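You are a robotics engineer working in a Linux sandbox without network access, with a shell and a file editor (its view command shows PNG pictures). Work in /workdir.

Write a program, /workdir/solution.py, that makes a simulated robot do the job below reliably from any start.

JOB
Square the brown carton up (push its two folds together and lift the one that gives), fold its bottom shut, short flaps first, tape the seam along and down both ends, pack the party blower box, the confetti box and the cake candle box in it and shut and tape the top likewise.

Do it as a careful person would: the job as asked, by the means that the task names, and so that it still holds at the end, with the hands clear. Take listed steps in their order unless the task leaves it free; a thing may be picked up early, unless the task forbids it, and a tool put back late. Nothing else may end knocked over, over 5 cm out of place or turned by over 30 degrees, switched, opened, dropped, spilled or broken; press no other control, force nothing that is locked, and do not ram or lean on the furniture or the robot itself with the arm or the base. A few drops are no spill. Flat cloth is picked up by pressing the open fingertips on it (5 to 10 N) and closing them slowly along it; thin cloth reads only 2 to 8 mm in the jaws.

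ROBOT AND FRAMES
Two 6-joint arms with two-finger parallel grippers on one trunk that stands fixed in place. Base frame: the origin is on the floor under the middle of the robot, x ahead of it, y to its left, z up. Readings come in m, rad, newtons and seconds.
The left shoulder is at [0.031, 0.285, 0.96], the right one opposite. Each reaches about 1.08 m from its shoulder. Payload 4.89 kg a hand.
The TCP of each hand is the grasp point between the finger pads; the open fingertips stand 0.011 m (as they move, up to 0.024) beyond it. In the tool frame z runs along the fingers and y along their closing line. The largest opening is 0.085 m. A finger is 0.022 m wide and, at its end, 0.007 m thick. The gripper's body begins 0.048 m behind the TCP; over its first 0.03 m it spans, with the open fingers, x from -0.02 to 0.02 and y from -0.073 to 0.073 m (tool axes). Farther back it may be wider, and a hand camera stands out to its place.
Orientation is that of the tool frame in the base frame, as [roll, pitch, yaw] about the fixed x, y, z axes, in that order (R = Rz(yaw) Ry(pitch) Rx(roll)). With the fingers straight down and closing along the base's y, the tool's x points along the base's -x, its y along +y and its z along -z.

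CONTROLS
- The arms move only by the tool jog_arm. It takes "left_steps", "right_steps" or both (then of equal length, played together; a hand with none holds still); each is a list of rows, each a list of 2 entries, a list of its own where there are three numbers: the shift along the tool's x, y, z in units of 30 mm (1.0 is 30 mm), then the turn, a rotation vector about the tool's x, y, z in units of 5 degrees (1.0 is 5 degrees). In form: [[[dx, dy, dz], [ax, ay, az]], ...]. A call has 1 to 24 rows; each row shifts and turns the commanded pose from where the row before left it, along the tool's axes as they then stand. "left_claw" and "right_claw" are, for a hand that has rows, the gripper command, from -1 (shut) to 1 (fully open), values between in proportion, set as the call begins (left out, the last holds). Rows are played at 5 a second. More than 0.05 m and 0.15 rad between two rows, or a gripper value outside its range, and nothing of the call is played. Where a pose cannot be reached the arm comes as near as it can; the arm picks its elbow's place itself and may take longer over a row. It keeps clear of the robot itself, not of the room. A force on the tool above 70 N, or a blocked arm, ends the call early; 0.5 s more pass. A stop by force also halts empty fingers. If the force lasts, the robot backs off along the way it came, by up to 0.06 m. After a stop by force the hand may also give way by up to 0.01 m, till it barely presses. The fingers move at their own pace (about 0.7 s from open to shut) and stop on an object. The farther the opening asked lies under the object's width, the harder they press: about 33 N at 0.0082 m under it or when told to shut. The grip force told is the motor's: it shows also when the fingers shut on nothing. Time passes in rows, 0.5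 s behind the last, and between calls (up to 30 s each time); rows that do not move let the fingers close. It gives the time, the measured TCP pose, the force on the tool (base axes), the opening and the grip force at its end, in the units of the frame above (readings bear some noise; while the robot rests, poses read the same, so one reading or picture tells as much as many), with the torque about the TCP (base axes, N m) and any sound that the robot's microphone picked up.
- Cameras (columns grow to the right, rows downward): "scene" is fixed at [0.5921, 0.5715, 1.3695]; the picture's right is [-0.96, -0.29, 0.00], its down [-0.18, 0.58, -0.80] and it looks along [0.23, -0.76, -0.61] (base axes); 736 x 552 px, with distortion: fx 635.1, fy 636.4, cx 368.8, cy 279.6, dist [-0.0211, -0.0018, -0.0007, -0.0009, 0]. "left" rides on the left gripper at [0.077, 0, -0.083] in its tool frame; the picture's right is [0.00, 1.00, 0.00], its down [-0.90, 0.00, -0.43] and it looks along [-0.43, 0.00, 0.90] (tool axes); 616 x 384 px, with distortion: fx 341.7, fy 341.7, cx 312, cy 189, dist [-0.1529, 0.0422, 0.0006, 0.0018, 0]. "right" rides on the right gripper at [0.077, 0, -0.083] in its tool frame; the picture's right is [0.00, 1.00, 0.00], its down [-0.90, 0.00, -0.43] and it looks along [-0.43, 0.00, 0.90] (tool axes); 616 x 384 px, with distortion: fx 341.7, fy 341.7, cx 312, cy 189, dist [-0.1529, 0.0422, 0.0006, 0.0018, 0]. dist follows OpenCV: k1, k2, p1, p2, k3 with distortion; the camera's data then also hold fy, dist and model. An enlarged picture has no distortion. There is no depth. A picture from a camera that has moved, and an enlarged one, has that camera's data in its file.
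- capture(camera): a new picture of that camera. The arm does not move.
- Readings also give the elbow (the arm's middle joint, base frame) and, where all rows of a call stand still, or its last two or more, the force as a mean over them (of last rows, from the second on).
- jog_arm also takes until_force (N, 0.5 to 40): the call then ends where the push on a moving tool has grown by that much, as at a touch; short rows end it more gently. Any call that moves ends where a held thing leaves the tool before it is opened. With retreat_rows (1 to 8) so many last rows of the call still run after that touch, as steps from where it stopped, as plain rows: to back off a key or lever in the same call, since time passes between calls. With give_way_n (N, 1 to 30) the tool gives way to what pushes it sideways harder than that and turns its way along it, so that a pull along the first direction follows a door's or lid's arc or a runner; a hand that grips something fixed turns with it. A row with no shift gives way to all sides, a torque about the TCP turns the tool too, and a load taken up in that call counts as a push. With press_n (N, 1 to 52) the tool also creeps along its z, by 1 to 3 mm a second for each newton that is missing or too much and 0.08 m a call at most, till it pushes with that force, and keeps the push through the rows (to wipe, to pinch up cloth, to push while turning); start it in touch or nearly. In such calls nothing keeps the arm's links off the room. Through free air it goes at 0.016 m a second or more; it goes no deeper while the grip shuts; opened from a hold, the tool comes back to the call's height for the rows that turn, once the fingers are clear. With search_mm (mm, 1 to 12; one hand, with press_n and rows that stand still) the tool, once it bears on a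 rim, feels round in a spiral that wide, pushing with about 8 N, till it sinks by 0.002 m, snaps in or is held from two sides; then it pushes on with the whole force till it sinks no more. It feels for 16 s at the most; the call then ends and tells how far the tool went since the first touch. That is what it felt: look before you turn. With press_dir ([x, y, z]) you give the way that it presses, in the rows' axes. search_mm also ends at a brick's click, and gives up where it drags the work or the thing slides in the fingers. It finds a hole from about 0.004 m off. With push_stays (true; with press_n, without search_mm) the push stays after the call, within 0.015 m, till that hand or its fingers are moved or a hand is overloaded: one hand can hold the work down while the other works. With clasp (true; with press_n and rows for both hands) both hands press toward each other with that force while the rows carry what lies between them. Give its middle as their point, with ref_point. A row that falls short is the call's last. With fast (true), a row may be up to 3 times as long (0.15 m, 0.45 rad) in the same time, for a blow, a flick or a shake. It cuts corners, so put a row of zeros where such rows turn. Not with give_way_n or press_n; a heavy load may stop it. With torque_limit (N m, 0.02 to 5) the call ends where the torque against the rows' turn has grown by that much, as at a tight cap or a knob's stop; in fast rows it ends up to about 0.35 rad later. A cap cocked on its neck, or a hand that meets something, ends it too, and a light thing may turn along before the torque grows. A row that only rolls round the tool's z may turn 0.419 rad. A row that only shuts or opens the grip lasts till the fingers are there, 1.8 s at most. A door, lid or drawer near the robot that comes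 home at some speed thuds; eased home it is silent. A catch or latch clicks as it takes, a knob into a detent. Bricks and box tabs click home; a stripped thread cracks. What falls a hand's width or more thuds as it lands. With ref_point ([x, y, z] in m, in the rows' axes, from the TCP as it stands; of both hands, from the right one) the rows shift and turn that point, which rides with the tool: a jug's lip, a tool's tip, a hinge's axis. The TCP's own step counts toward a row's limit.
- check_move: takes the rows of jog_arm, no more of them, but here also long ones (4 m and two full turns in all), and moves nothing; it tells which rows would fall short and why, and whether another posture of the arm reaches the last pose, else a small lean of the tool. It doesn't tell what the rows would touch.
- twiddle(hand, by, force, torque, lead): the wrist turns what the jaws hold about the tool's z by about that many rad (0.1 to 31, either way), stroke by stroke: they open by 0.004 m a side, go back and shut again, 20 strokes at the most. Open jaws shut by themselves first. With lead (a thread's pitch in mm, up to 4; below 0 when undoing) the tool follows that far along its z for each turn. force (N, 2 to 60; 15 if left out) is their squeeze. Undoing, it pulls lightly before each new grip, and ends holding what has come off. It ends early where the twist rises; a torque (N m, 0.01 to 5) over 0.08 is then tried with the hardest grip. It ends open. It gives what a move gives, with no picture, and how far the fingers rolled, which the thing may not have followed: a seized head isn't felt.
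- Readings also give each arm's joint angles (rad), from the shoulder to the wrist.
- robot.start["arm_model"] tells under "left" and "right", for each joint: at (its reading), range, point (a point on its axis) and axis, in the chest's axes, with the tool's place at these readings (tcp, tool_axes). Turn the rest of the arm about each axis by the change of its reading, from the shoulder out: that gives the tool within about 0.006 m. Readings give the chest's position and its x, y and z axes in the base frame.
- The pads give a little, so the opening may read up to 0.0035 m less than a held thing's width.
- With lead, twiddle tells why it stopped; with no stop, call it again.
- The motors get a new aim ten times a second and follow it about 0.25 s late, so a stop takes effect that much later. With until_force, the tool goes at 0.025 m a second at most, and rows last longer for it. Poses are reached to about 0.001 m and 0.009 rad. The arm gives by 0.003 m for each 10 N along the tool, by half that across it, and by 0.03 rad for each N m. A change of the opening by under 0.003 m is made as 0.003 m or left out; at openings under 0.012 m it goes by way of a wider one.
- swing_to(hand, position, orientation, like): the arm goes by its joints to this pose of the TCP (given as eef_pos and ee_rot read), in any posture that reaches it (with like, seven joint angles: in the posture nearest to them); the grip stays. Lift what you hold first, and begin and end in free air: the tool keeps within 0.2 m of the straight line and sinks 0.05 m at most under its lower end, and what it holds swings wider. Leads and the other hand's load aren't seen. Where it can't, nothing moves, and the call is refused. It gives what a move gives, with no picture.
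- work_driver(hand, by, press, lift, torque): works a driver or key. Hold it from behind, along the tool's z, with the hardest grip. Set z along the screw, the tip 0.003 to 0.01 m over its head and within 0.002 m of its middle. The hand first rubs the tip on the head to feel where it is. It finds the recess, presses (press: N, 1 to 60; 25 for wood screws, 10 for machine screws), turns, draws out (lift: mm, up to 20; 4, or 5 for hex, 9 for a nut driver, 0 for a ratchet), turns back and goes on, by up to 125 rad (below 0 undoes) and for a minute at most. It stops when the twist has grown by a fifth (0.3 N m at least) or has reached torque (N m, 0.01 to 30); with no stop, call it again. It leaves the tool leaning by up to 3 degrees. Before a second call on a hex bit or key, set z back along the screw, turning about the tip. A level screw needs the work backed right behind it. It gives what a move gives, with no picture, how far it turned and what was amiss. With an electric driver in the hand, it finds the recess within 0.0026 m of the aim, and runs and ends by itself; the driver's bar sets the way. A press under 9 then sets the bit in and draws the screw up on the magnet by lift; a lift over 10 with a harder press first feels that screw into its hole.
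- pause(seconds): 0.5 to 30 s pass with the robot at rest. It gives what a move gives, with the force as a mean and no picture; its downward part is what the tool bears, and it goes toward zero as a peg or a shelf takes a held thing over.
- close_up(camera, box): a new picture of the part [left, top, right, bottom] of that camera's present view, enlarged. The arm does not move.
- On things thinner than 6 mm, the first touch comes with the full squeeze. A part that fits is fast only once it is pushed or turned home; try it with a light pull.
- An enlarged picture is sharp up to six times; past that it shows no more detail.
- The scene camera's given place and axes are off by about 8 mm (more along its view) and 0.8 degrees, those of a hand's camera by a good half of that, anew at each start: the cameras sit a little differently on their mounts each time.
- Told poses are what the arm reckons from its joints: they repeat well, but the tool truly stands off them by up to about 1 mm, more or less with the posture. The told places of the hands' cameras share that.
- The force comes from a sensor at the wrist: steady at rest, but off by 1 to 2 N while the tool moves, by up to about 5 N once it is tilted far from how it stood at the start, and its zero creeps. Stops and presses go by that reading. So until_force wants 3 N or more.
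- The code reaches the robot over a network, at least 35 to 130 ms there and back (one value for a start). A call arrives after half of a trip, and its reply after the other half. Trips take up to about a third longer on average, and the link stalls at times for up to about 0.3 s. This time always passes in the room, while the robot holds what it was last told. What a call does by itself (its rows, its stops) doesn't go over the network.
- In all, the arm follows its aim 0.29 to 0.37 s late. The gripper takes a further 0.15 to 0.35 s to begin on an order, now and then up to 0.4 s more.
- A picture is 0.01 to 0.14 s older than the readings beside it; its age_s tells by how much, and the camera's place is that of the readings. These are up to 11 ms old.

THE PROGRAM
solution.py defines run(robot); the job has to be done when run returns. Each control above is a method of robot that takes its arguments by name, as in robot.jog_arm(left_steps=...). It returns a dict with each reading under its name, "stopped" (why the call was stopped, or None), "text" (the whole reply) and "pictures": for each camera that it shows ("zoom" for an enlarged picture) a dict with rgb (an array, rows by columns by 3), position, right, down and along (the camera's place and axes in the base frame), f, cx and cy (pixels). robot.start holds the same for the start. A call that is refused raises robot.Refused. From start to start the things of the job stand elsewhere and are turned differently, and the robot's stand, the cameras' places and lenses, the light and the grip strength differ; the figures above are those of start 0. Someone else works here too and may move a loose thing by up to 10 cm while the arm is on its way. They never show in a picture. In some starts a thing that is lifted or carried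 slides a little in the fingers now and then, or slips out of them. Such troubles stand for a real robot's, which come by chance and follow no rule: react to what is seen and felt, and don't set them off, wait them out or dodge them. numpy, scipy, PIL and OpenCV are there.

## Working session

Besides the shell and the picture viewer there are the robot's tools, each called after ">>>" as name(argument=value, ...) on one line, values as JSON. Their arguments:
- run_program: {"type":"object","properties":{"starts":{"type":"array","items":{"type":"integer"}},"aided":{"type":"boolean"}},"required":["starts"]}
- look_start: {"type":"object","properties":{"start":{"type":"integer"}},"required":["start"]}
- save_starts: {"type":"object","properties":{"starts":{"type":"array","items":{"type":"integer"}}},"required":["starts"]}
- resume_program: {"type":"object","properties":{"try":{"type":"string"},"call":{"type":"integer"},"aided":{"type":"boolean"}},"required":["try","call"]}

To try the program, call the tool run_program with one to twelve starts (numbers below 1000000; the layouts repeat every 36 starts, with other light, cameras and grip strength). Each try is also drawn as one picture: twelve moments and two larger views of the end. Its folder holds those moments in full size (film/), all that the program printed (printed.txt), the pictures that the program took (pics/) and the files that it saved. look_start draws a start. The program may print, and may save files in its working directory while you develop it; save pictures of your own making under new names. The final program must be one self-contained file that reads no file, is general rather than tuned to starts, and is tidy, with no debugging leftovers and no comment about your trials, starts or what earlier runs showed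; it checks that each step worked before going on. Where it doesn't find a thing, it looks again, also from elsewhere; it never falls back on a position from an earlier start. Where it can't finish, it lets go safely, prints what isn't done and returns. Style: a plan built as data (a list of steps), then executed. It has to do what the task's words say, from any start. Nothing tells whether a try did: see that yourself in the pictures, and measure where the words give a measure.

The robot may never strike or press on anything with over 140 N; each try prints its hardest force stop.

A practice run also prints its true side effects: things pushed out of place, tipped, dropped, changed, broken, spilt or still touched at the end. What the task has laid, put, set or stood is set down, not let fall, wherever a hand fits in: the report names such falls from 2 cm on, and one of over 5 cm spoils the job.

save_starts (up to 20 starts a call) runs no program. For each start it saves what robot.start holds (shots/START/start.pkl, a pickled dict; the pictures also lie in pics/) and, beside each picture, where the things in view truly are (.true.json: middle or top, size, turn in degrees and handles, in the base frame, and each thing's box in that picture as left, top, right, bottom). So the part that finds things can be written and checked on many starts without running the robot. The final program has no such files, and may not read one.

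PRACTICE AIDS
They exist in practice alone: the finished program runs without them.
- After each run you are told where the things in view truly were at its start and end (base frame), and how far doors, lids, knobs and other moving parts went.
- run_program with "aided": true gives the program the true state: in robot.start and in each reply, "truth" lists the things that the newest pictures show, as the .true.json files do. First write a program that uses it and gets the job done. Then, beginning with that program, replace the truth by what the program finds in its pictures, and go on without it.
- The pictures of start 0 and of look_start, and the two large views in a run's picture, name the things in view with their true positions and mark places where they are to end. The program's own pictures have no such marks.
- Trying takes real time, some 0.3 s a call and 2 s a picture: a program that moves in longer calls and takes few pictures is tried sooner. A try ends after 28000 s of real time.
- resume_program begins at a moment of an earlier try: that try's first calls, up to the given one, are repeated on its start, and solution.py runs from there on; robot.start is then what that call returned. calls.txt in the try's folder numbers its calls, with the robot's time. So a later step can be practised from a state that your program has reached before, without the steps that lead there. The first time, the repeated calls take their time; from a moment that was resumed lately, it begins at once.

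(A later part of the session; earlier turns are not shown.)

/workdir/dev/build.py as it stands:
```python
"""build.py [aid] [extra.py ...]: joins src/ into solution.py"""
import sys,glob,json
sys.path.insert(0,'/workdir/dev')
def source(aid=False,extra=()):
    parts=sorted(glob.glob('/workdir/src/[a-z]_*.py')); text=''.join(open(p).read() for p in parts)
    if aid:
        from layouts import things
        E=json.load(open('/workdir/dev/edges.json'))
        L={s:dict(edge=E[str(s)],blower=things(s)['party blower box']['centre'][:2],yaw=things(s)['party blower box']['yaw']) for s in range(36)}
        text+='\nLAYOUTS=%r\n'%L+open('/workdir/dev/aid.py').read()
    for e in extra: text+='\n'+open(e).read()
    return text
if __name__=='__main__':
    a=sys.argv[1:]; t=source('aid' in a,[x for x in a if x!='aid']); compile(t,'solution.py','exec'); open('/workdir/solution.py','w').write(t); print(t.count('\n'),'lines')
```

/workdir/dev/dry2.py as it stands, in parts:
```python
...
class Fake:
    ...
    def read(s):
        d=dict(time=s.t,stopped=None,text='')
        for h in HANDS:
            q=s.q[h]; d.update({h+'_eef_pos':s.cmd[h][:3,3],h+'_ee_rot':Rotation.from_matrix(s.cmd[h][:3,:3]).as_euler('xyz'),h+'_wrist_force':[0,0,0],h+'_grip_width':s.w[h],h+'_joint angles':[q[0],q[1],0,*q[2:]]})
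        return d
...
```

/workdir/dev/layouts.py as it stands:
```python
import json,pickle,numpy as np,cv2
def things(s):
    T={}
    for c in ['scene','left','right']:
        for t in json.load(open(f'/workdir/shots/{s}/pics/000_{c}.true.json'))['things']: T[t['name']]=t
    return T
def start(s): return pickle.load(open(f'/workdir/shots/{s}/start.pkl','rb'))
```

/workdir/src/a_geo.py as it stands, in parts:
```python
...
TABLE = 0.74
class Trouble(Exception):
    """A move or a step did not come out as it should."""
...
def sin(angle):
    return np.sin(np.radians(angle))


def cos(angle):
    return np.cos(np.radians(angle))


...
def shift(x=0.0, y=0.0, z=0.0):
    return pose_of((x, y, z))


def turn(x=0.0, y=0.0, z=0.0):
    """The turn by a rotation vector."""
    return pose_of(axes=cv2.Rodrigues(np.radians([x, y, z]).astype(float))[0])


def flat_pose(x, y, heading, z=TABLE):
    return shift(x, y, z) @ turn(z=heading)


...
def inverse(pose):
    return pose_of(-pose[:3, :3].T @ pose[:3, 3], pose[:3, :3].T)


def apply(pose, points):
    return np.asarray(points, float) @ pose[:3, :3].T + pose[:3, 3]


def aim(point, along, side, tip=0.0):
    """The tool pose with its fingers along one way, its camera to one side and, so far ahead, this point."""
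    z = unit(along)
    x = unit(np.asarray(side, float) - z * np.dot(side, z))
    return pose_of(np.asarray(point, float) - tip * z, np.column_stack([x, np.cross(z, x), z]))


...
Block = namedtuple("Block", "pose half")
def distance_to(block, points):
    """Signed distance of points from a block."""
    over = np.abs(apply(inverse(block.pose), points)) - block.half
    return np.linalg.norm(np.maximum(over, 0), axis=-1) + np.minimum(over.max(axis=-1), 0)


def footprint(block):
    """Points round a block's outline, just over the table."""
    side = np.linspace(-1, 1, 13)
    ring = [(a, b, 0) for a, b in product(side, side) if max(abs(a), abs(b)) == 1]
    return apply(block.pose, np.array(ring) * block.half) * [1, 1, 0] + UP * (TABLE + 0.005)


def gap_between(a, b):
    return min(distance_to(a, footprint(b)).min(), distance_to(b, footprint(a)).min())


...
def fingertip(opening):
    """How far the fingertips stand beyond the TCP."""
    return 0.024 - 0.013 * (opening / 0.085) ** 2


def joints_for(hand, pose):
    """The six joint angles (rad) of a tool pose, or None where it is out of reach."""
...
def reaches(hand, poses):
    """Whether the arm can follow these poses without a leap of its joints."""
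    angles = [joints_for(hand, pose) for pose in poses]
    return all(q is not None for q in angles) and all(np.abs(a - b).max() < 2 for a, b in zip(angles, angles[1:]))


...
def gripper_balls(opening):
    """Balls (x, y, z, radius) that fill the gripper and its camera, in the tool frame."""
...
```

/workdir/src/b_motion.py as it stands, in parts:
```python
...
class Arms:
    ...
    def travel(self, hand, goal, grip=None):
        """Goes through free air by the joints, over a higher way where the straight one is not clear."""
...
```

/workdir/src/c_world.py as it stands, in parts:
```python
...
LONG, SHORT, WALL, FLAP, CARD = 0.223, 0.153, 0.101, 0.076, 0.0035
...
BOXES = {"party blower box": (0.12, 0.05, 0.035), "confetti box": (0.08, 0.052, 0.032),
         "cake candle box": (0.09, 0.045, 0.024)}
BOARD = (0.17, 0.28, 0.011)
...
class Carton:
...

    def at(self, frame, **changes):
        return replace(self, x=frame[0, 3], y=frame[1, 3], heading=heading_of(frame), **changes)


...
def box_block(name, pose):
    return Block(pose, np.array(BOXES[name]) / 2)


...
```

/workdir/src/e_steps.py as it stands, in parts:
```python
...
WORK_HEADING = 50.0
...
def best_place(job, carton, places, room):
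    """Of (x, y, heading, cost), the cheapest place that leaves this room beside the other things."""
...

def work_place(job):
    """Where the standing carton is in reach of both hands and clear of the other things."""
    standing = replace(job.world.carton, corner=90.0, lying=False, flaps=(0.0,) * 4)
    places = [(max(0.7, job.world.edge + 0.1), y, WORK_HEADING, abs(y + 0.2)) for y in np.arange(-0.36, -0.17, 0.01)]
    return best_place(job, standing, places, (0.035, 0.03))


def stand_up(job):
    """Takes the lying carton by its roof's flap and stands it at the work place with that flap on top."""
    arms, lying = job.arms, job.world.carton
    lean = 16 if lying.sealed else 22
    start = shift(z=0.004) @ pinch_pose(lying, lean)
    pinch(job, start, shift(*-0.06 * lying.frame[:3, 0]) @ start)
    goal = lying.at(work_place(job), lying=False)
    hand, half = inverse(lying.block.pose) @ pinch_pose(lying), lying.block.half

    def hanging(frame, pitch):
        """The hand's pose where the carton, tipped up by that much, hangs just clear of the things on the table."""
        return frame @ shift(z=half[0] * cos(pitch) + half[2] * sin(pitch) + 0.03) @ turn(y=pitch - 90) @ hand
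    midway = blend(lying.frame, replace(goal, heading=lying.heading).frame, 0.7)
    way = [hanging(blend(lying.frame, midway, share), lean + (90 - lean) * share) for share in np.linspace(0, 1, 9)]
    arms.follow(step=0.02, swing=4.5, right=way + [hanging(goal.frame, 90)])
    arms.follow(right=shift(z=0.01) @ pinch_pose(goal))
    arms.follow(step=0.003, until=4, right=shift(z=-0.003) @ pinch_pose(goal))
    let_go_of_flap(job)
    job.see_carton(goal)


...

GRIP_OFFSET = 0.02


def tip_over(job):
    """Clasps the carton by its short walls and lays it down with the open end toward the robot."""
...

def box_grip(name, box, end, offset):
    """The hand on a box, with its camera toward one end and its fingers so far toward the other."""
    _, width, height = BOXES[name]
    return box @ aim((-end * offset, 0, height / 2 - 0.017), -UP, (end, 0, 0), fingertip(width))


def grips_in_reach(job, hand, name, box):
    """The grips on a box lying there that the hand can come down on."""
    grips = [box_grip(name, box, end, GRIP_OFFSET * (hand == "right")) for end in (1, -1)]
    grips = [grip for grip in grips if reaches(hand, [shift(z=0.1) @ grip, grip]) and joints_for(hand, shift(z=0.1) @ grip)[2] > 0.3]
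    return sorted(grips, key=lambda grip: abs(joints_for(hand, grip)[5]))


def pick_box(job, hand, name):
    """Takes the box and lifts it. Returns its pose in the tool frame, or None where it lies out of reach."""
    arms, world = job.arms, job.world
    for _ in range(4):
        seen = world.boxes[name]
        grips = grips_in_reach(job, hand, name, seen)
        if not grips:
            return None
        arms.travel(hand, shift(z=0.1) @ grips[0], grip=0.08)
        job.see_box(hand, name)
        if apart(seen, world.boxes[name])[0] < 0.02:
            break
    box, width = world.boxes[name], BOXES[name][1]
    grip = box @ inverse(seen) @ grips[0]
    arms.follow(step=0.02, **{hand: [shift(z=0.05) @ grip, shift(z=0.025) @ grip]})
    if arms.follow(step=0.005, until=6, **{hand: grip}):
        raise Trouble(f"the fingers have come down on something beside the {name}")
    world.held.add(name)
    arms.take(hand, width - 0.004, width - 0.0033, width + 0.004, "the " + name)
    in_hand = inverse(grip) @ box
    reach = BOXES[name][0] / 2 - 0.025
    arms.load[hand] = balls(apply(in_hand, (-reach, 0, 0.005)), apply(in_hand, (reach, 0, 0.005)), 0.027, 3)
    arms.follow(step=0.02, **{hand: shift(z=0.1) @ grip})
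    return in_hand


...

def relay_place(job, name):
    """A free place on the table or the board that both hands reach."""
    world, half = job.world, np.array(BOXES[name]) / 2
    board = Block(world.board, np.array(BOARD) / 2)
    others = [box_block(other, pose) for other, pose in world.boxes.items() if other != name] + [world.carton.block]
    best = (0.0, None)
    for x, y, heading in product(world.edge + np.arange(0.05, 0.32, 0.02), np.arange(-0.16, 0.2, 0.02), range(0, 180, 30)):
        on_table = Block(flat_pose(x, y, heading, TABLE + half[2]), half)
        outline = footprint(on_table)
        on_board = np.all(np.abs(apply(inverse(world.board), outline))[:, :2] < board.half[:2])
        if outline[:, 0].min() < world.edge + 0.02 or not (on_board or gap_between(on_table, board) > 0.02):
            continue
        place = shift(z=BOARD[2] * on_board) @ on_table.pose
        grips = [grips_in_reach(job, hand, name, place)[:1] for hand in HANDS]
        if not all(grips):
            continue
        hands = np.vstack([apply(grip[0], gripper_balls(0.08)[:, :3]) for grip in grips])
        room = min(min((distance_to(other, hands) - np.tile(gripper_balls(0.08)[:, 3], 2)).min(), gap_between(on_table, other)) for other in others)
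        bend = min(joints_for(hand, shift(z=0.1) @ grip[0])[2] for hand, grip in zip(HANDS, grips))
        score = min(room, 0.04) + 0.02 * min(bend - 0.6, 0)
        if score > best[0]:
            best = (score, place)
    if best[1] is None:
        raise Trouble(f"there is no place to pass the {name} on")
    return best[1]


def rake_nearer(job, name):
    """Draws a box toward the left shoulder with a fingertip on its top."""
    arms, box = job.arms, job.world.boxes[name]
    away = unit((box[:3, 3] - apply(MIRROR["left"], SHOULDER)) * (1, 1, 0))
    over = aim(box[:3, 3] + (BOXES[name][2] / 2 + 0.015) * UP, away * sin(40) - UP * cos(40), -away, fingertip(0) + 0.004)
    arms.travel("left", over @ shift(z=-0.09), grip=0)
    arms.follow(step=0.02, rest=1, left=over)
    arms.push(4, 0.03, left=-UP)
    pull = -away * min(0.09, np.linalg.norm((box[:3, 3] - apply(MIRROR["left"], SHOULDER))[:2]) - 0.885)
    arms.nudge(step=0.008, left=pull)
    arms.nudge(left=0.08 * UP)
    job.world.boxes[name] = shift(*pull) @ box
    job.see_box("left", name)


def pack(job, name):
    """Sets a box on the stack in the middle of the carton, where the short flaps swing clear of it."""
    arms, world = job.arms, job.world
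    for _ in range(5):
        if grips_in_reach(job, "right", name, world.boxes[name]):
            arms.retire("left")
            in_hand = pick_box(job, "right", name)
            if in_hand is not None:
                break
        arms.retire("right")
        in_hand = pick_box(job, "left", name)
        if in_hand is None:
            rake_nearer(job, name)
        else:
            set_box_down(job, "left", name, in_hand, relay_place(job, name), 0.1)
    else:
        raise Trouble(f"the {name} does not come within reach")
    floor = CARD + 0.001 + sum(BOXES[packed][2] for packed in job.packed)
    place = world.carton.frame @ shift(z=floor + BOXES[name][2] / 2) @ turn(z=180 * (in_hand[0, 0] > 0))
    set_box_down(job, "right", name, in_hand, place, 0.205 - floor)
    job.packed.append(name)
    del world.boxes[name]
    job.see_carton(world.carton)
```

View /workdir/v/a.jpg

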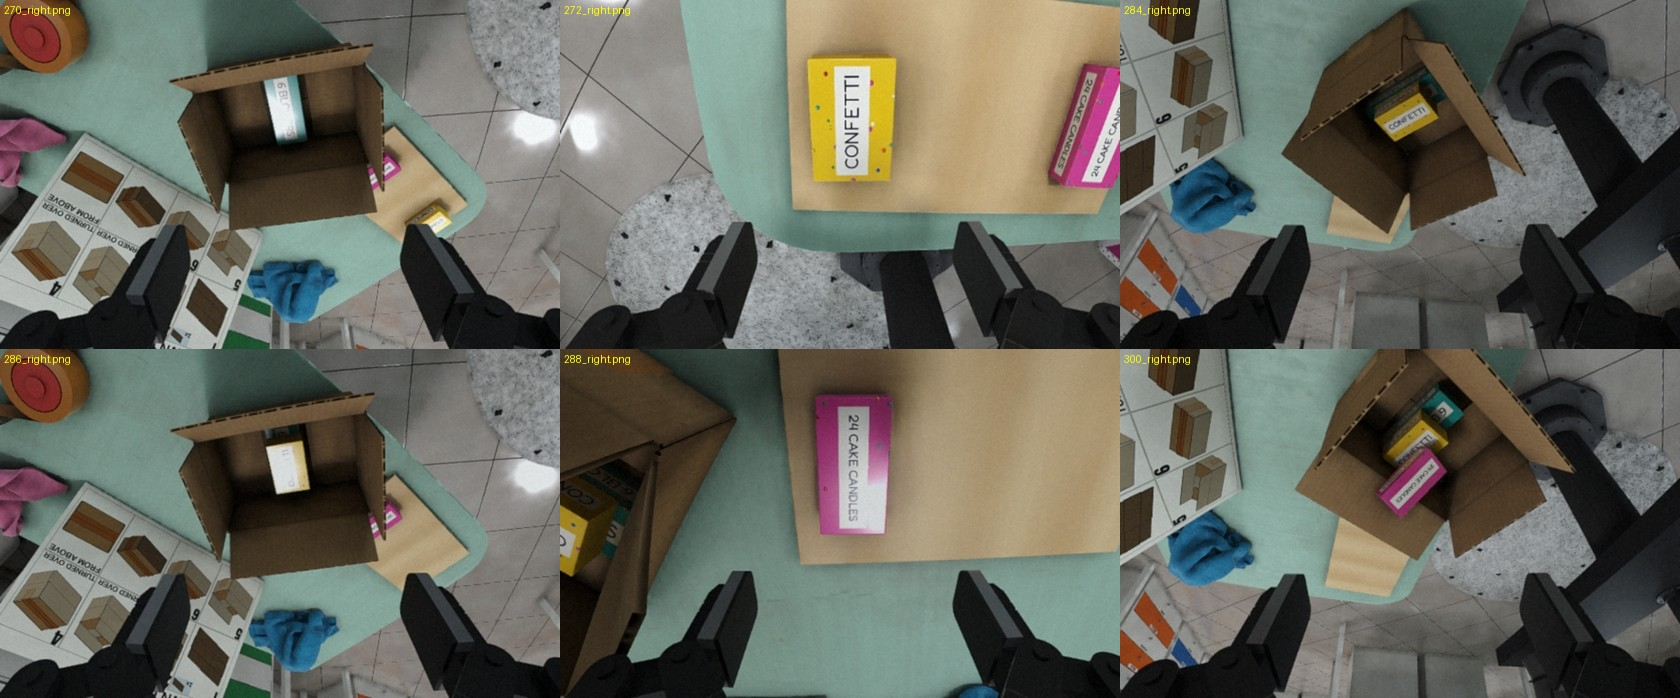

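```bash
cd /workdir; python3 - <<'E'
p='src/c_world.py'; s=open(p).read()
s=s.replace('''    def at(self, frame''','''    def plates(self):
        """The walls and the flaps as thin blocks: x along the rim, y out of the carton, z away from the hinge."""
        plates, depth, skew = [], self.half_depth, self.skew
        walls = (((-depth, skew), 90, LONG), ((0, LONG / 2), self.corner - 90, SHORT),
                 ((depth, -skew), -90, LONG), ((0, -LONG / 2), self.corner + 90, SHORT))
        for ((x, y), heading, width), fold in zip(walls, self.flaps):
            wall, hinge = self.body @ shift(x, y) @ turn(z=heading), WALL / 2 - (CARD if width == SHORT else 0)
            plates.append(Block(wall, np.array([width / 2, CARD / 2, hinge])))
            flap = np.array([width / 2 - (0.004 if width == SHORT else 0.002), CARD / 2, FLAP / 2])
            plates.append(Block(wall @ shift(z=hinge) @ turn(x=fold) @ shift(z=FLAP / 2), flap))
            plates.append(Block(wall @ shift(z=-hinge) @ turn(x=180 - 90 * self.sealed) @ shift(z=FLAP / 2), flap))
        return plates

    def at(self, frame''')
open(p,'w').write(s)
p='src/e_steps.py'; s=open(p).read()
a=s.index("def box_grip("); b=s.index("def pick_box")
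s=s[:a]+'''def box_grips(name, box):
    """The ways to take a box across its width that leave the hand and its camera centred over it."""
    _, width, height = BOXES[name]
    return [box @ aim((end * ahead, 0, height / 2 - 0.016), (end * sin(lean), 0, -cos(lean)), (end, 0, 0), fingertip(width))
            for (lean, ahead), end in product(((0, -0.02), (11, 0.0), (21, 0.014)), (1, -1))]


def room_for_hand(grip, blocks):
    """The least gap between these blocks and an open hand that comes down to this grip."""
    hand = gripper_balls(0.08)
    points = np.vstack([apply(shift(z=height) @ grip, hand[:, :3]) for height in (0, 0.05, 0.1)])
    return min((distance_to(block, points) - np.tile(hand[:, 3], 3)).min() for block in blocks)


def best_grip(job, hand, name, box):
    """The grip on a box lying there with the most room and reach to spare, and that margin."""
    around = job.world.carton.plates() + [box_block(other, pose) for other, pose in job.world.boxes.items() if other != name]
    best = (None, 0.0)
    for rank, grip in enumerate(box_grips(name, box)):
        way = [shift(z=0.1) @ grip, grip]
        if reaches(hand, way):
            bend = min(joints_for(hand, pose)[2] for pose in way)
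            margin = min(room_for_hand(grip, around) - 0.003, 0.1 * (bend - 0.3), 0.012 - 0.0003 * rank)
            if margin > best[1]:
                best = (grip, margin)
    return best


'''+s[b:]
s=s.replace('''        grips = grips_in_reach(job, hand, name, seen)
        if not grips:
            return None
        arms.travel(hand, shift(z=0.1) @ grips[0], grip=0.08)
''','''        grip, _ = best_grip(job, hand, name, seen)
        if grip is None:
            return None
        arms.travel(hand, shift(z=0.1) @ grip, grip=0.08)
''').replace("box @ inverse(seen) @ grips[0]","box @ inverse(seen) @ grip")
a=s.index("    others = [box_block(other, pose) for other, pose in world.boxes.items() if other != name] + [world"); b=s.index("def rake_nearer")
s=s[:a]+'''    others = [box_block(other, pose) for other, pose in world.boxes.items() if other != name]
    around = others + world.carton.plates()
    best = (0.0, None)
    for x, y, heading in product(world.edge + np.arange(0.05, 0.3, 0.025), np.arange(-0.125, 0.2, 0.025), range(-180, 180, 30)):
        on_table = Block(flat_pose(x, y, heading, TABLE + half[2]), half)
        outline = footprint(on_table)
        on_board = np.all(np.abs(apply(inverse(world.board), outline))[:, :2] < board.half[:2])
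        place = shift(z=BOARD[2] * on_board) @ on_table.pose
        grip = place @ inverse(in_hand)
        if outline[:, 0].min() < world.edge + 0.02 or not reaches("left", [shift(z=0.1) @ grip, grip]):
            continue
        gaps = [gap_between(on_table, other) - 0.015 for other in others + [board] * (not on_board)]
        margin = min(gaps + [0.1 * (joints_for("left", shift(z=0.1) @ grip)[2] - 0.3)])
        if margin > best[0] and room_for_hand(grip, around) - 0.003 > best[0]:
            margin = min(margin, room_for_hand(grip, around) - 0.003, best_grip(job, "right", name, place)[1])
            if margin > best[0]:
                best = (margin, place)
    if best[1] is None:
        raise Trouble(f"there is no place to pass the {name} on")
    return best[1]


'''+s[b:]
s=s.replace("def relay_place(job, name):","def relay_place(job, name, in_hand):").replace("relay_place(job, name), 0.1","relay_place(job, name, in_hand), 0.1")
s=s.replace('''        if grips_in_reach(job, "right", name, world.boxes[name]):''','''        if best_grip(job, "right", name, world.boxes[name])[1] > 0:''')
s=s.replace("GRIP_OFFSET = 0.02\n\n\n","")
a=s.index("def work_place"); b=s.index("def stand_up")
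s=s[:a]+'''def work_place(job):
    """Where the standing carton is in reach of both hands, clear of the other things and of a hand that takes a box."""
    world = job.world
    standing = replace(world.carton, corner=90.0, lying=False, flaps=(0.0,) * 4)
    x, places = max(0.7, world.edge + 0.1), []
    for y in np.arange(-0.32, -0.17, 0.01):
        spread = standing.at(flat_pose(x, y, WORK_HEADING), flaps=(-36.0, 0.0, -36.0, 0.0)).plates()
        rooms = [max(room_for_hand(grip, spread) for grip in box_grips(name, box)[:2]) for name, box in world.boxes.items()]
        places.append((x, y, WORK_HEADING, abs(y + 0.2) + 5 * standing.sealed * max(0.0, 0.025 - min(rooms))))
    return best_place(job, standing, places, (0.035, 0.03))


'''+s[b:]
open(p,'w').write(s)
E
export OMP_NUM_THREADS=1 OPENBLAS_NUM_THREADS=1; time python3 dev/dry2.py | cut -c1-260
```

```text
 0 t=718 calls 246 pics 48 cpu 3 C(0.72 -0.20) 
 1 t=780 calls 275 pics 50 cpu 6 C(0.70 -0.20) 
 2 t=754 calls 262 pics 49 cpu 5 C(0.72 -0.20) 
 3 t=778 calls 272 pics 50 cpu 7 C(0.70 -0.20) 
 4 t=759 calls 271 pics 50 cpu 5 C(0.70 -0.20) 
 5 t=832 calls 294 pics 51 cpu 6 C(0.78 -0.20) stand it up, bottom on top: relb 0.333 | make it stay square: relb 0.333 | fold the bottom's short flaps: relb 0.333
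 6 t=715 calls 246 pics 48 cpu 3 C(0.70 -0.20) pack the party blower box: relb 0.346
 7 t=721 calls 249 pics 48 cpu 4 C(0.70 -0.25) square the carton up: lelb 0.226, lik -1.000, lik@ -27.000
 8 t=804 calls 281 pics 50 cpu 5 C(0.78 -0.23) stand it up, bottom on top: relb 0.333 | make it stay square: relb 0.333 | fold the bottom's short flaps: relb 0.333
 9 t=720 calls 249 pics 48 cpu 4 C(0.70 -0.25) 
10 t=743 calls 254 pics 48 cpu 4 C(0.70 -0.20) 
11 t=743 calls 254 pics 48 cpu 4 C(0.70 -0.20) 
12 t=763 calls 271 pics 50 cpu 6 C(0.70 -0.20) pack the party blower box: relb 0.330
13 t=782 calls 277 pics 50 cpu 8 C(0.70 -0.20) square the carton up: rgun -0.012
14 t=712 calls 246 pics 48 cpu 3 C(0.70 -0.20) 
15 t=846 calls 299 pics 52 cpu 7 C(0.78 -0.20) stand it up, bottom on top: relb 0.333 | make it stay square: relb 0.333 | fold the bottom's short flaps: relb 0.333
16 t=752 calls 263 pics 49 cpu 5 C(0.70 -0.20) 
17 t=807 calls 287 pics 51 cpu 11 C(0.70 -0.20) square the carton up: rgun -0.005
18 t=727 calls 251 pics 48 cpu 4 C(0.72 -0.20) 
19 t=774 calls 275 pics 50 cpu 8 C(0.70 -0.20) 
20 t=714 calls 248 pics 48 cpu 3 C(0.70 -0.20) 
21 t=721 calls 247 pics 48 cpu 3 C(0.70 -0.20) 
22 t=747 calls 259 pics 49 cpu 5 C(0.72 -0.20) 
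23 t=788 calls 274 pics 50 cpu 6 C(0.72 -0.20) 
24 t=796 calls 275 pics 50 cpu 6 C(0.70 -0.20) 
25 t=716 calls 247 pics 48 cpu 3 C(0.70 -0.22) 
26 t=767 calls 267 pics 49 cpu 5 C(0.70 -0.20) 
27 t=770 calls 266 pics 49 cpu 5 C(0.70 -0.20) 
28 t=741 calls 259 pics 49 cpu 5 C(0.70 -0.20) 
29 t=766 calls 262 pics 49 cpu 4 C(0.78 -0.20) stand it up, bottom on top: relb 0.333 | make it stay square: relb 0.333 | fold the bottom's short flaps: relb 0.333 | pack the confetti box: relb 0.277
30 t=796 calls 279 pics 50 cpu 6 C(0.72 -0.20) 
31 t=720 calls 249 pics 48 cpu 4 C(0.70 -0.23) 
32 t=724 calls 247 pics 48 cpu 4 C(0.70 -0.23) 
33 t=815 calls 290 pics 51 cpu 11 C(0.72 -0.20) pack the cake candle box: lelb 0.344
34 t=749 calls 270 pics 50 cpu 5 C(0.72 -0.20) square the carton up: lthings -0.005, rgun -0.004
35 t=722 calls 249 pics 48 cpu 4 C(0.70 -0.24) square the carton up: lelb 0.232, lik -1.000, lik@ -27.000
real	1m32.488s
user	3m1.506s
sys	0m1.453s
```

```bash
cd /workdir; ls; wc -l src/*.py dev/*.py; cat src/a_geo.py
```

```text
dev
pics
runs
shots
solution.py
src
start0
v
  195 src/a_geo.py
  155 src/b_motion.py
  116 src/c_world.py
   61 src/d_job.py
  482 src/e_steps.py
   35 src/f_main.py
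  100 dev/aid.py
   14 dev/build.py
   31 dev/clasp.py
   12 dev/dr.py
   90 dev/dry.py
   88 dev/dry2.py
   13 dev/e1.py
   20 dev/edges.py
   16 dev/lay2.py
   13 dev/lay3.py
    7 dev/layouts.py
  143 dev/lib0.py
   40 dev/lib1.py
   13 dev/mont.py
   29 dev/old_long.py
   48 dev/old_stand.py
    7 dev/resume.py
   30 dev/vis.py
    1 dev/x1.py
   14 dev/x_ends.py
 1773 total
"""Square up a flat carton, close and tape its bottom, pack three boxes, close and tape its top.

Poses are 4 x 4 matrices in the base frame, lengths are in metres and angles in degrees.
"""
import re
from collections import namedtuple
from dataclasses import dataclass, replace
from itertools import product

import cv2
import numpy as np
from scipy.optimize import least_squares
from scipy.spatial.transform import Rotation

HANDS = ("left", "right")
UP = np.array([0.0, 0.0, 1.0])
TABLE = 0.74


class Trouble(Exception):
    """A move or a step did not come out as it should."""


# ---------------------------------------------------------------- geometry

def sin(angle):
    return np.sin(np.radians(angle))


def cos(angle):
    return np.cos(np.radians(angle))


def unit(vector):
    vector = np.asarray(vector, float)
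    return vector / np.linalg.norm(vector, axis=-1, keepdims=True)


def wrap(angle, period=360.0):
    return (angle + period / 2) % period - period / 2


def pose_of(point=(0, 0, 0), axes=np.eye(3)):
    pose = np.eye(4)
    pose[:3, :3], pose[:3, 3] = axes, point
    return pose


def shift(x=0.0, y=0.0, z=0.0):
    return pose_of((x, y, z))


def turn(x=0.0, y=0.0, z=0.0):
    """The turn by a rotation vector."""
    return pose_of(axes=cv2.Rodrigues(np.radians([x, y, z]).astype(float))[0])


def flat_pose(x, y, heading, z=TABLE):
    return shift(x, y, z) @ turn(z=heading)


def heading_of(pose):
    return np.degrees(np.arctan2(pose[1, 0], pose[0, 0]))


def inverse(pose):
    return pose_of(-pose[:3, :3].T @ pose[:3, 3], pose[:3, :3].T)


def apply(pose, points):
    return np.asarray(points, float) @ pose[:3, :3].T + pose[:3, 3]


def aim(point, along, side, tip=0.0):
    """The tool pose with its fingers along one way, its camera to one side and, so far ahead, this point."""
    z = unit(along)
    x = unit(np.asarray(side, float) - z * np.dot(side, z))
    return pose_of(np.asarray(point, float) - tip * z, np.column_stack([x, np.cross(z, x), z]))


def turn_between(a, b):
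    return Rotation.from_matrix(a[:3, :3].T @ b[:3, :3]).as_rotvec(degrees=True)


def apart(a, b):
    """Distance and angle between two poses."""
    return np.linalg.norm(a[:3, 3] - b[:3, 3]), np.linalg.norm(turn_between(a, b))


def blend(a, b, share):
    return shift(*(b[:3, 3] - a[:3, 3]) * share) @ a @ turn(*turn_between(a, b) * share)


Block = namedtuple("Block", "pose half")


def distance_to(block, points):
    """Signed distance of points from a block."""
    over = np.abs(apply(inverse(block.pose), points)) - block.half
    return np.linalg.norm(np.maximum(over, 0), axis=-1) + np.minimum(over.max(axis=-1), 0)


def footprint(block):
    """Points round a block's outline, just over the table."""
    side = np.linspace(-1, 1, 13)
    ring = [(a, b, 0) for a, b in product(side, side) if max(abs(a), abs(b)) == 1]
    return apply(block.pose, np.array(ring) * block.half) * [1, 1, 0] + UP * (TABLE + 0.005)


def gap_between(a, b):
    return min(distance_to(a, footprint(b)).min(), distance_to(b, footprint(a)).min())


# ---------------------------------------------------------------- kinematics

SHOULDER = np.array([0.06, -0.42, 0.96])
UPPER_ARM, FOREARM, WRIST_SIDE, WRIST_OUT, HAND = 0.425, 0.392, 0.134, 0.1, 0.242
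JOINT_LOW = np.array([-2.9, -1.6, 0.22, -1.1, 0.25, -3.02])
JOINT_HIGH = np.array([2.9, 1.9, 2.8, 4.7, 2.89, 3.02])
MIRROR = {"left": np.diag([1.0, -1.0, 1.0, 1.0]), "right": np.eye(4)}


def fingertip(opening):
    """How far the fingertips stand beyond the TCP."""
    return 0.024 - 0.013 * (opening / 0.085) ** 2


def joints_for(hand, pose):
    """The six joint angles (rad) of a tool pose, or None where it is out of reach."""
    tool = MIRROR[hand] @ pose @ MIRROR[hand]
    x_tool, z_tool = tool[:3, 0], tool[:3, 2]
    wrist = tool[:3, 3] - HAND * z_tool - SHOULDER
    radius = np.hypot(wrist[0], wrist[1])
    if radius < 0.25:
        return None
    pan = np.arctan2(wrist[1], wrist[0]) - np.arcsin(WRIST_SIDE / radius)
    out, side = np.array([np.cos(pan), np.sin(pan), 0]), np.array([-np.sin(pan), np.cos(pan), 0])
    pitch = np.arctan2(-z_tool @ out, -z_tool[2])
    link = np.cos(pitch) * out - np.sin(pitch) * UP
    far, high = (wrist - WRIST_OUT * link) @ out, (wrist - WRIST_OUT * link)[2]
    bend = (far ** 2 + high ** 2 - UPPER_ARM ** 2 - FOREARM ** 2) / (2 * UPPER_ARM * FOREARM)
    if abs(bend) > 1:
        return None
    elbow = np.arccos(bend)
    lift = np.arctan2(far, high) - np.arctan2(FOREARM * np.sin(elbow), UPPER_ARM + FOREARM * bend)
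    roll = np.arctan2(np.cross(-link, x_tool) @ z_tool, -link @ x_tool)
    angles = np.array([pan, lift, elbow, lift + elbow - pitch, np.arccos(np.clip(z_tool @ side, -1, 1)), roll])
    return angles if np.all((angles > JOINT_LOW) & (angles < JOINT_HIGH)) else None


def arm_at(hand, angles):
    """The tool pose at these joint angles and the points along the arm from the shoulder to the wrist."""
    pan, lift, elbow, nod, swing, roll = angles
    out, side = np.array([np.cos(pan), np.sin(pan), 0]), np.array([-np.sin(pan), np.cos(pan), 0])
    pitch = lift + elbow - nod
    upper = SHOULDER + UPPER_ARM * (np.sin(lift) * out + np.cos(lift) * UP)
    fore = upper + FOREARM * (np.sin(lift + elbow) * out + np.cos(lift + elbow) * UP)
    link = np.cos(pitch) * out - np.sin(pitch) * UP
    wrist = fore + WRIST_SIDE * side + WRIST_OUT * link
    z_tool = -(np.sin(pitch) * out + np.cos(pitch) * UP) * np.sin(swing) + side * np.cos(swing)
    x_tool = -link * np.cos(roll) - np.cross(z_tool, link) * np.sin(roll)
    tool = aim(wrist + HAND * z_tool, z_tool, x_tool)
    points = [SHOULDER + WRIST_SIDE * side, upper + WRIST_SIDE * side, upper, fore, fore + WRIST_SIDE * side, wrist]
    return MIRROR[hand] @ tool @ MIRROR[hand], apply(MIRROR[hand], points)


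def reaches(hand, poses):
    """Whether the arm can follow these poses without a leap of its joints."""
    angles = [joints_for(hand, pose) for pose in poses]
    return all(q is not None for q in angles) and all(np.abs(a - b).max() < 2 for a, b in zip(angles, angles[1:]))


def balls(start, end, radius, count):
    return np.column_stack([np.linspace(start, end, count), np.full(count, radius)])


def gripper_balls(opening):
    """Balls (x, y, z, radius) that fill the gripper and its camera, in the tool frame."""
    tip, knuckle = fingertip(opening), 0.042 + 0.013 * min(1, opening / 0.05)
    parts = [balls((0, 0, -0.26), (0, 0, -0.11), 0.04, 6), balls((-0.04, 0, -0.11), (0.085, 0, -0.098), 0.018, 6)]
    for way in (1, -1):
        parts.append(balls((0, way * 0.02, -0.08), (0, way * knuckle, -0.062), 0.019, 3))
        parts.append(balls((0, way * (opening / 2 + 0.012), tip - 0.045), (0, way * (opening / 2 + 0.004), tip - 0.009), 0.009, 3))
    return np.vstack(parts)


def arm_balls(hand, angles, carried):
    """Balls that fill the arm and what it carries, in the base frame."""
    tool, points = arm_at(hand, angles)
    links = zip(points, points[1:], (0.055, 0.058, 0.04, 0.042, 0.042), (7, 3, 9, 4, 3))
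    return np.vstack([balls(*link) for link in links] + [np.column_stack([apply(tool, carried[:, :3]), carried[:, 3]])])


def gap_of_balls(a, b):
    return (np.linalg.norm(a[:, None, :3] - b[None, :, :3], axis=2) - a[:, None, 3] - b[None, :, 3]).min()
```

```bash
cd /workdir; cat src/b_motion.py src/c_world.py
```

```text
# ---------------------------------------------------------------- motion

REST = {"left": aim((0.48, 0.30, 1.12), -UP, (-1, 0, 0)), "right": aim((0.48, -0.50, 1.12), -UP, (-1, 0, 0))}


class Arms:
    """Both arms: paths of poses, moves through free air, pushes and grips."""

    def __init__(self, robot, obstacles):
        self.robot, self.obstacles, self.reading = robot, obstacles, robot.start
        self.aimed = {hand: self.pose(hand) for hand in HANDS}
        self.holding = set()
        self.load = {hand: np.zeros((0, 4)) for hand in HANDS}

    def pose(self, hand):
        return pose_of(self.reading[hand + "_eef_pos"], Rotation.from_euler("xyz", self.reading[hand + "_ee_rot"]).as_matrix())

    def force(self, hand):
        return np.array(self.reading[hand + "_wrist_force"], float)

    def opening(self, hand):
        return self.reading[hand + "_grip_width"]

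    def joints(self, hand):
        return np.array(self.reading[hand + "_joint angles"], float)[[0, 1, 3, 4, 5, 6]]

    def carried(self, hand):
        return np.vstack([gripper_balls(self.opening(hand)), self.load[hand]])

    def forget_aims(self):
        self.aimed = {hand: self.pose(hand) for hand in HANDS}

    def follow(self, step=0.03, swing=7.0, rest=0, grips=None, until=None, **paths):
        """Takes the hands through their poses, side by side. Returns whether a touch ended it."""
        paths = {hand: path if isinstance(path, list) else [path] for hand, path in paths.items()}
        dense = {hand: [self.aimed[hand]] for hand in paths}
        for goals in zip(*paths.values()):
            spans = np.array([apart(dense[hand][-1], goal) for hand, goal in zip(paths, goals)]) / (step, swing)
            count = max(1, int(np.ceil(spans.max() - 1e-6)))
            for hand, goal in zip(paths, goals):
                start = dense[hand][-1]
                dense[hand] += [blend(start, goal, (k + 1) / count) for k in range(count)]
        ahead = {hand: poses[1:] + [poses[-1]] * rest for hand, poses in dense.items()}
        options = {hand + "_claw": float(np.clip(width / 0.0425 - 1, -1, 1)) for hand, width in (grips or {}).items()}
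        if until:
            options["until_force"] = until
        while any(ahead.values()):
            played = self.play({hand: poses[:24] for hand, poses in ahead.items()}, options)
            if played is None:
                return True
            ahead = {hand: poses[played:] for hand, poses in ahead.items()}
        return False

    def play(self, paths, options):
        """One call of the robot. Returns how many rows are done with, or None after a touch."""
        rows = {hand + "_steps": [[((inverse(a) @ b)[:3, 3] / 0.03).tolist(), (turn_between(a, b) / 5).tolist()]
                                  for a, b in zip([self.aimed[hand]] + poses, poses)] for hand, poses in paths.items()}
        try:
            self.reading = self.robot.jog_arm(**rows, **options)
        except self.robot.Refused as refusal:
            raise Trouble(f"a move was refused: {refusal}") from refusal
        stop = self.reading["stopped"]
        if not stop and "short" not in self.reading["text"]:
            self.aimed.update({hand: poses[-1] for hand, poses in paths.items()})
            return len(next(iter(paths.values())))
        self.forget_aims()
        if stop and "as much as was asked" in stop:
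            return None
        lost = re.search(r"row (\d+) \((\w+) hand\): the held thing left", stop or "")
        if lost and lost[2] not in self.holding:
            return max(1, int(lost[1]) - 2)
        raise Trouble(f"a move ended early: {stop or 'out of reach'}")

    def nudge(self, step=0.03, **shifts):
        self.follow(step=step, **{hand: shift(*way) @ self.aimed[hand] for hand, way in shifts.items()})

    def grip(self, **widths):
        self.follow(rest=4, grips=widths, **{hand: self.aimed[hand] for hand in widths})

    def take(self, hand, width, least, most, what):
        """Closes the fingers to that width and checks that the thing is between them."""
        self.grip(**{hand: width})
        self.holding.add(hand)
        if not least < self.opening(hand) < most:
            raise Trouble(f"{what} is not in the fingers, which read {self.opening(hand):.3f} m")

    def release(self, hand, width):
        self.holding.discard(hand)
        self.load[hand] = np.zeros((0, 4))
        self.grip(**{hand: width})

    def push(self, newtons, within, give=0.0004, zero=None, **ways):
        """Advances hands along their ways till each bears with that force; give is in m per newton."""
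        zero = zero or {hand: self.force(hand) for hand in ways}
        gone = dict.fromkeys(ways, 0.0)
        while max(gone.values()) < within:
            lack = {hand: newtons + (self.force(hand) - zero[hand]) @ way for hand, way in ways.items()}
            if max(lack.values()) < 0.15 * newtons:
                return
            strides = {hand: float(np.clip(lack[hand] * give, 0, 0.007)) for hand in ways}
            self.follow(step=0.004, rest=1, **{hand: shift(*way * strides[hand]) @ self.aimed[hand] for hand, way in ways.items()})
            gone = {hand: gone[hand] + strides[hand] for hand in ways}
        raise Trouble("a push met nothing")

    def clearance(self, hand, postures):
        """The least gap between the arm in these postures and the room or the other arm."""
        other = HANDS[1 - HANDS.index(hand)]
        beside, carried = arm_balls(other, self.joints(other), self.carried(other)), self.carried(hand)
        own = np.vstack([arm_balls(hand, angles, carried) for angles in postures])
        gaps = [(distance_to(block, own[:, :3]) - own[:, 3]).min() for block in self.obstacles()]
        return min(gaps + [gap_of_balls(own, beside) - 0.01])

    def fits(self, hand, pose, gap=0.02):
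        angles = joints_for(hand, pose)
        return angles is not None and self.clearance(hand, [angles]) > gap

    def travel(self, hand, goal, grip=None):
        """Goes through free air by the joints, over a higher way where the straight one is not clear."""
        start, end = self.joints(hand), joints_for(hand, goal)
        if end is None:
            raise Trouble(f"the {hand} hand cannot reach where it has to go")
        wanted = min(0.035, self.clearance(hand, [start, end]) - 0.004)
        middle = REST[hand][:3, 3] + (0.05, 0, 0.1)

        def raised(pose, share):
            return joints_for(hand, shift(*share[0] * UP + share[1] * (middle - pose[:3, 3])) @ pose)

        best = (-np.inf, None)
        lifts = ((0, 0), (0.06, 0), (0.12, 0.15), (0.15, 0.4), (0.1, 0.8))
        for a, b in sorted(product(range(len(lifts)), repeat=2), key=sum):
            stops = [start, raised(self.pose(hand), lifts[a]) if a else start, raised(goal, lifts[b]), end]
            if any(stop is None for stop in stops):
                continue
            way = np.vstack([np.linspace(p, q, 2 + int(np.abs(q - p).max() / 0.1))[1:] for p, q in zip(stops, stops[1:])])
            gap = self.clearance(hand, way)
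            if gap > best[0]:
                best = (gap, way)
            if gap >= wanted:
                break
        if best[0] < min(wanted, 0.0):
            raise Trouble(f"the {hand} hand has no clear way")
        poses = [arm_at(hand, angles)[0] for angles in best[1]]
        kept = [self.aimed[hand]]
        for pose, after in zip(poses, poses[1:]):
            far, angle = apart(kept[-1], after)
            if far > 0.04 or angle > 8:
                kept.append(pose)
        self.follow(step=0.045, swing=8.3, grips=None if grip is None else {hand: grip}, **{hand: kept[1:] + [goal]})

    def retire(self, *hands):
        for hand in hands:
            if apart(self.aimed[hand], REST[hand])[0] > 0.01:
                self.travel(hand, REST[hand])


# ---------------------------------------------------------------- the things

LONG, SHORT, WALL, FLAP, CARD = 0.223, 0.153, 0.101, 0.076, 0.0035
FRONT, LEFT, BACK, RIGHT = range(4)
BOXES = {"party blower box": (0.12, 0.05, 0.035), "confetti box": (0.08, 0.052, 0.032),
         "cake candle box": (0.09, 0.045, 0.024)}
BOARD = (0.17, 0.28, 0.011)

# The tape gun's frame lies in its roller, with x from the handle to the roller and y toward the roll.
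GUN_HEIGHT, ROLLER = 0.029, 0.012
GUN_GRIP = shift(-0.195, 0.033) @ turn(y=-45) @ turn(x=180)
GUN_BALLS = np.vstack([balls((-0.28, 0.033, 0), (-0.16, 0.033, 0), 0.018, 5), balls((-0.06, 0.02, 0), (-0.005, 0.005, 0), 0.03, 3),
                       [(-0.1035, 0.059, 0, 0.058)]])


@dataclass(frozen=True)
class Carton:
    """The carton as a tube of four walls, with the flaps of the end that is being worked on.

    Its frame lies on the table under its middle, with y along the long walls. Standing, the end that
    is worked on is on top; lying, it points along -x and the back wall is the roof.
    """
    x: float
    y: float
    heading: float
    corner: float = 2.0
    flaps: tuple = (0.0, 0.0, 0.0, 0.0)
    lying: bool = True
    sealed: bool = False

    @property
    def frame(self):
        return flat_pose(self.x, self.y, self.heading)

    @property
    def half_depth(self):
        return SHORT / 2 * sin(self.corner)

    @property
    def skew(self):
        """How far the front wall's middle lies to the left of the carton's."""
        return SHORT / 2 * cos(self.corner)

    @property
    def middle(self):
        return self.half_depth + CARD / 2 if self.lying else WALL / 2 + (CARD if self.sealed else FLAP)

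    @property
    def rim(self):
        return self.middle + WALL / 2

    @property
    def body(self):
        """The frame in the middle of the tube, with z out of the end that is worked on."""
        return self.frame @ shift(z=self.middle) @ turn(y=-90 * self.lying)

    @property
    def block(self):
        ahead = WALL / 2 + FLAP * max(0.0, cos(min(np.abs(self.flaps))))
        behind = WALL / 2 + (CARD if self.sealed else FLAP)
        flare = FLAP * max(0.0, sin(-min(self.flaps)))
        half = np.array([self.half_depth + CARD + flare, LONG / 2 + abs(self.skew), (ahead + behind) / 2])
        return Block(self.body @ shift(z=(ahead - behind) / 2), half)

    def plates(self):
        """The walls and the flaps as thin blocks: x along the rim, y out of the carton, z away from the hinge."""
        plates, depth, skew = [], self.half_depth, self.skew
        walls = (((-depth, skew), 90, LONG), ((0, LONG / 2), self.corner - 90, SHORT),
                 ((depth, -skew), -90, LONG), ((0, -LONG / 2), self.corner + 90, SHORT))
        for ((x, y), heading, width), fold in zip(walls, self.flaps):
            wall, hinge = self.body @ shift(x, y) @ turn(z=heading), WALL / 2 - (CARD if width == SHORT else 0)
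            plates.append(Block(wall, np.array([width / 2, CARD / 2, hinge])))
            flap = np.array([width / 2 - (0.004 if width == SHORT else 0.002), CARD / 2, FLAP / 2])
            plates.append(Block(wall @ shift(z=hinge) @ turn(x=fold) @ shift(z=FLAP / 2), flap))
            plates.append(Block(wall @ shift(z=-hinge) @ turn(x=180 - 90 * self.sealed) @ shift(z=FLAP / 2), flap))
        return plates

    def at(self, frame, **changes):
        return replace(self, x=frame[0, 3], y=frame[1, 3], heading=heading_of(frame), **changes)


def gun_blocks(gun):
    return [Block(gun @ shift(-0.075, 0.05), np.array([0.088, 0.0625, GUN_HEIGHT])),
            Block(gun @ shift(-0.225, 0.033), np.array([0.07, 0.014, 0.018]))]


def box_block(name, pose):
    return Block(pose, np.array(BOXES[name]) / 2)


class World:
    """Where the things were last seen."""

    def __init__(self):
        self.edge = 0.5
        self.carton = self.gun = self.board = None
        self.boxes = {}
        self.held = set()

    def left_things(self):
        blocks = [box_block(name, pose) for name, pose in self.boxes.items() if name not in self.held]
        return blocks + ([] if self.board is None else [Block(self.board, np.array(BOARD) / 2)])

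    def right_things(self):
        return [] if self.gun is None or "gun" in self.held else gun_blocks(self.gun)

    def obstacles(self):
        """The table, the strip behind the work where other things stand, the robot's stand and the things of the job."""
        blocks = [Block(shift(self.edge + 0.4, 0, TABLE - 0.05), np.array([0.4, 1.0, 0.05])),
                  Block(shift(max(self.edge, 0.57) + 0.62, 0, TABLE + 0.1), np.array([0.2, 0.6, 0.1])),
                  Block(shift(0.02, 0, 0.4), np.array([0.19, 0.56, 0.41]))]
        if self.carton is not None and "carton" not in self.held:
            blocks.append(self.carton.block)
        return blocks + self.left_things() + self.right_things()
```

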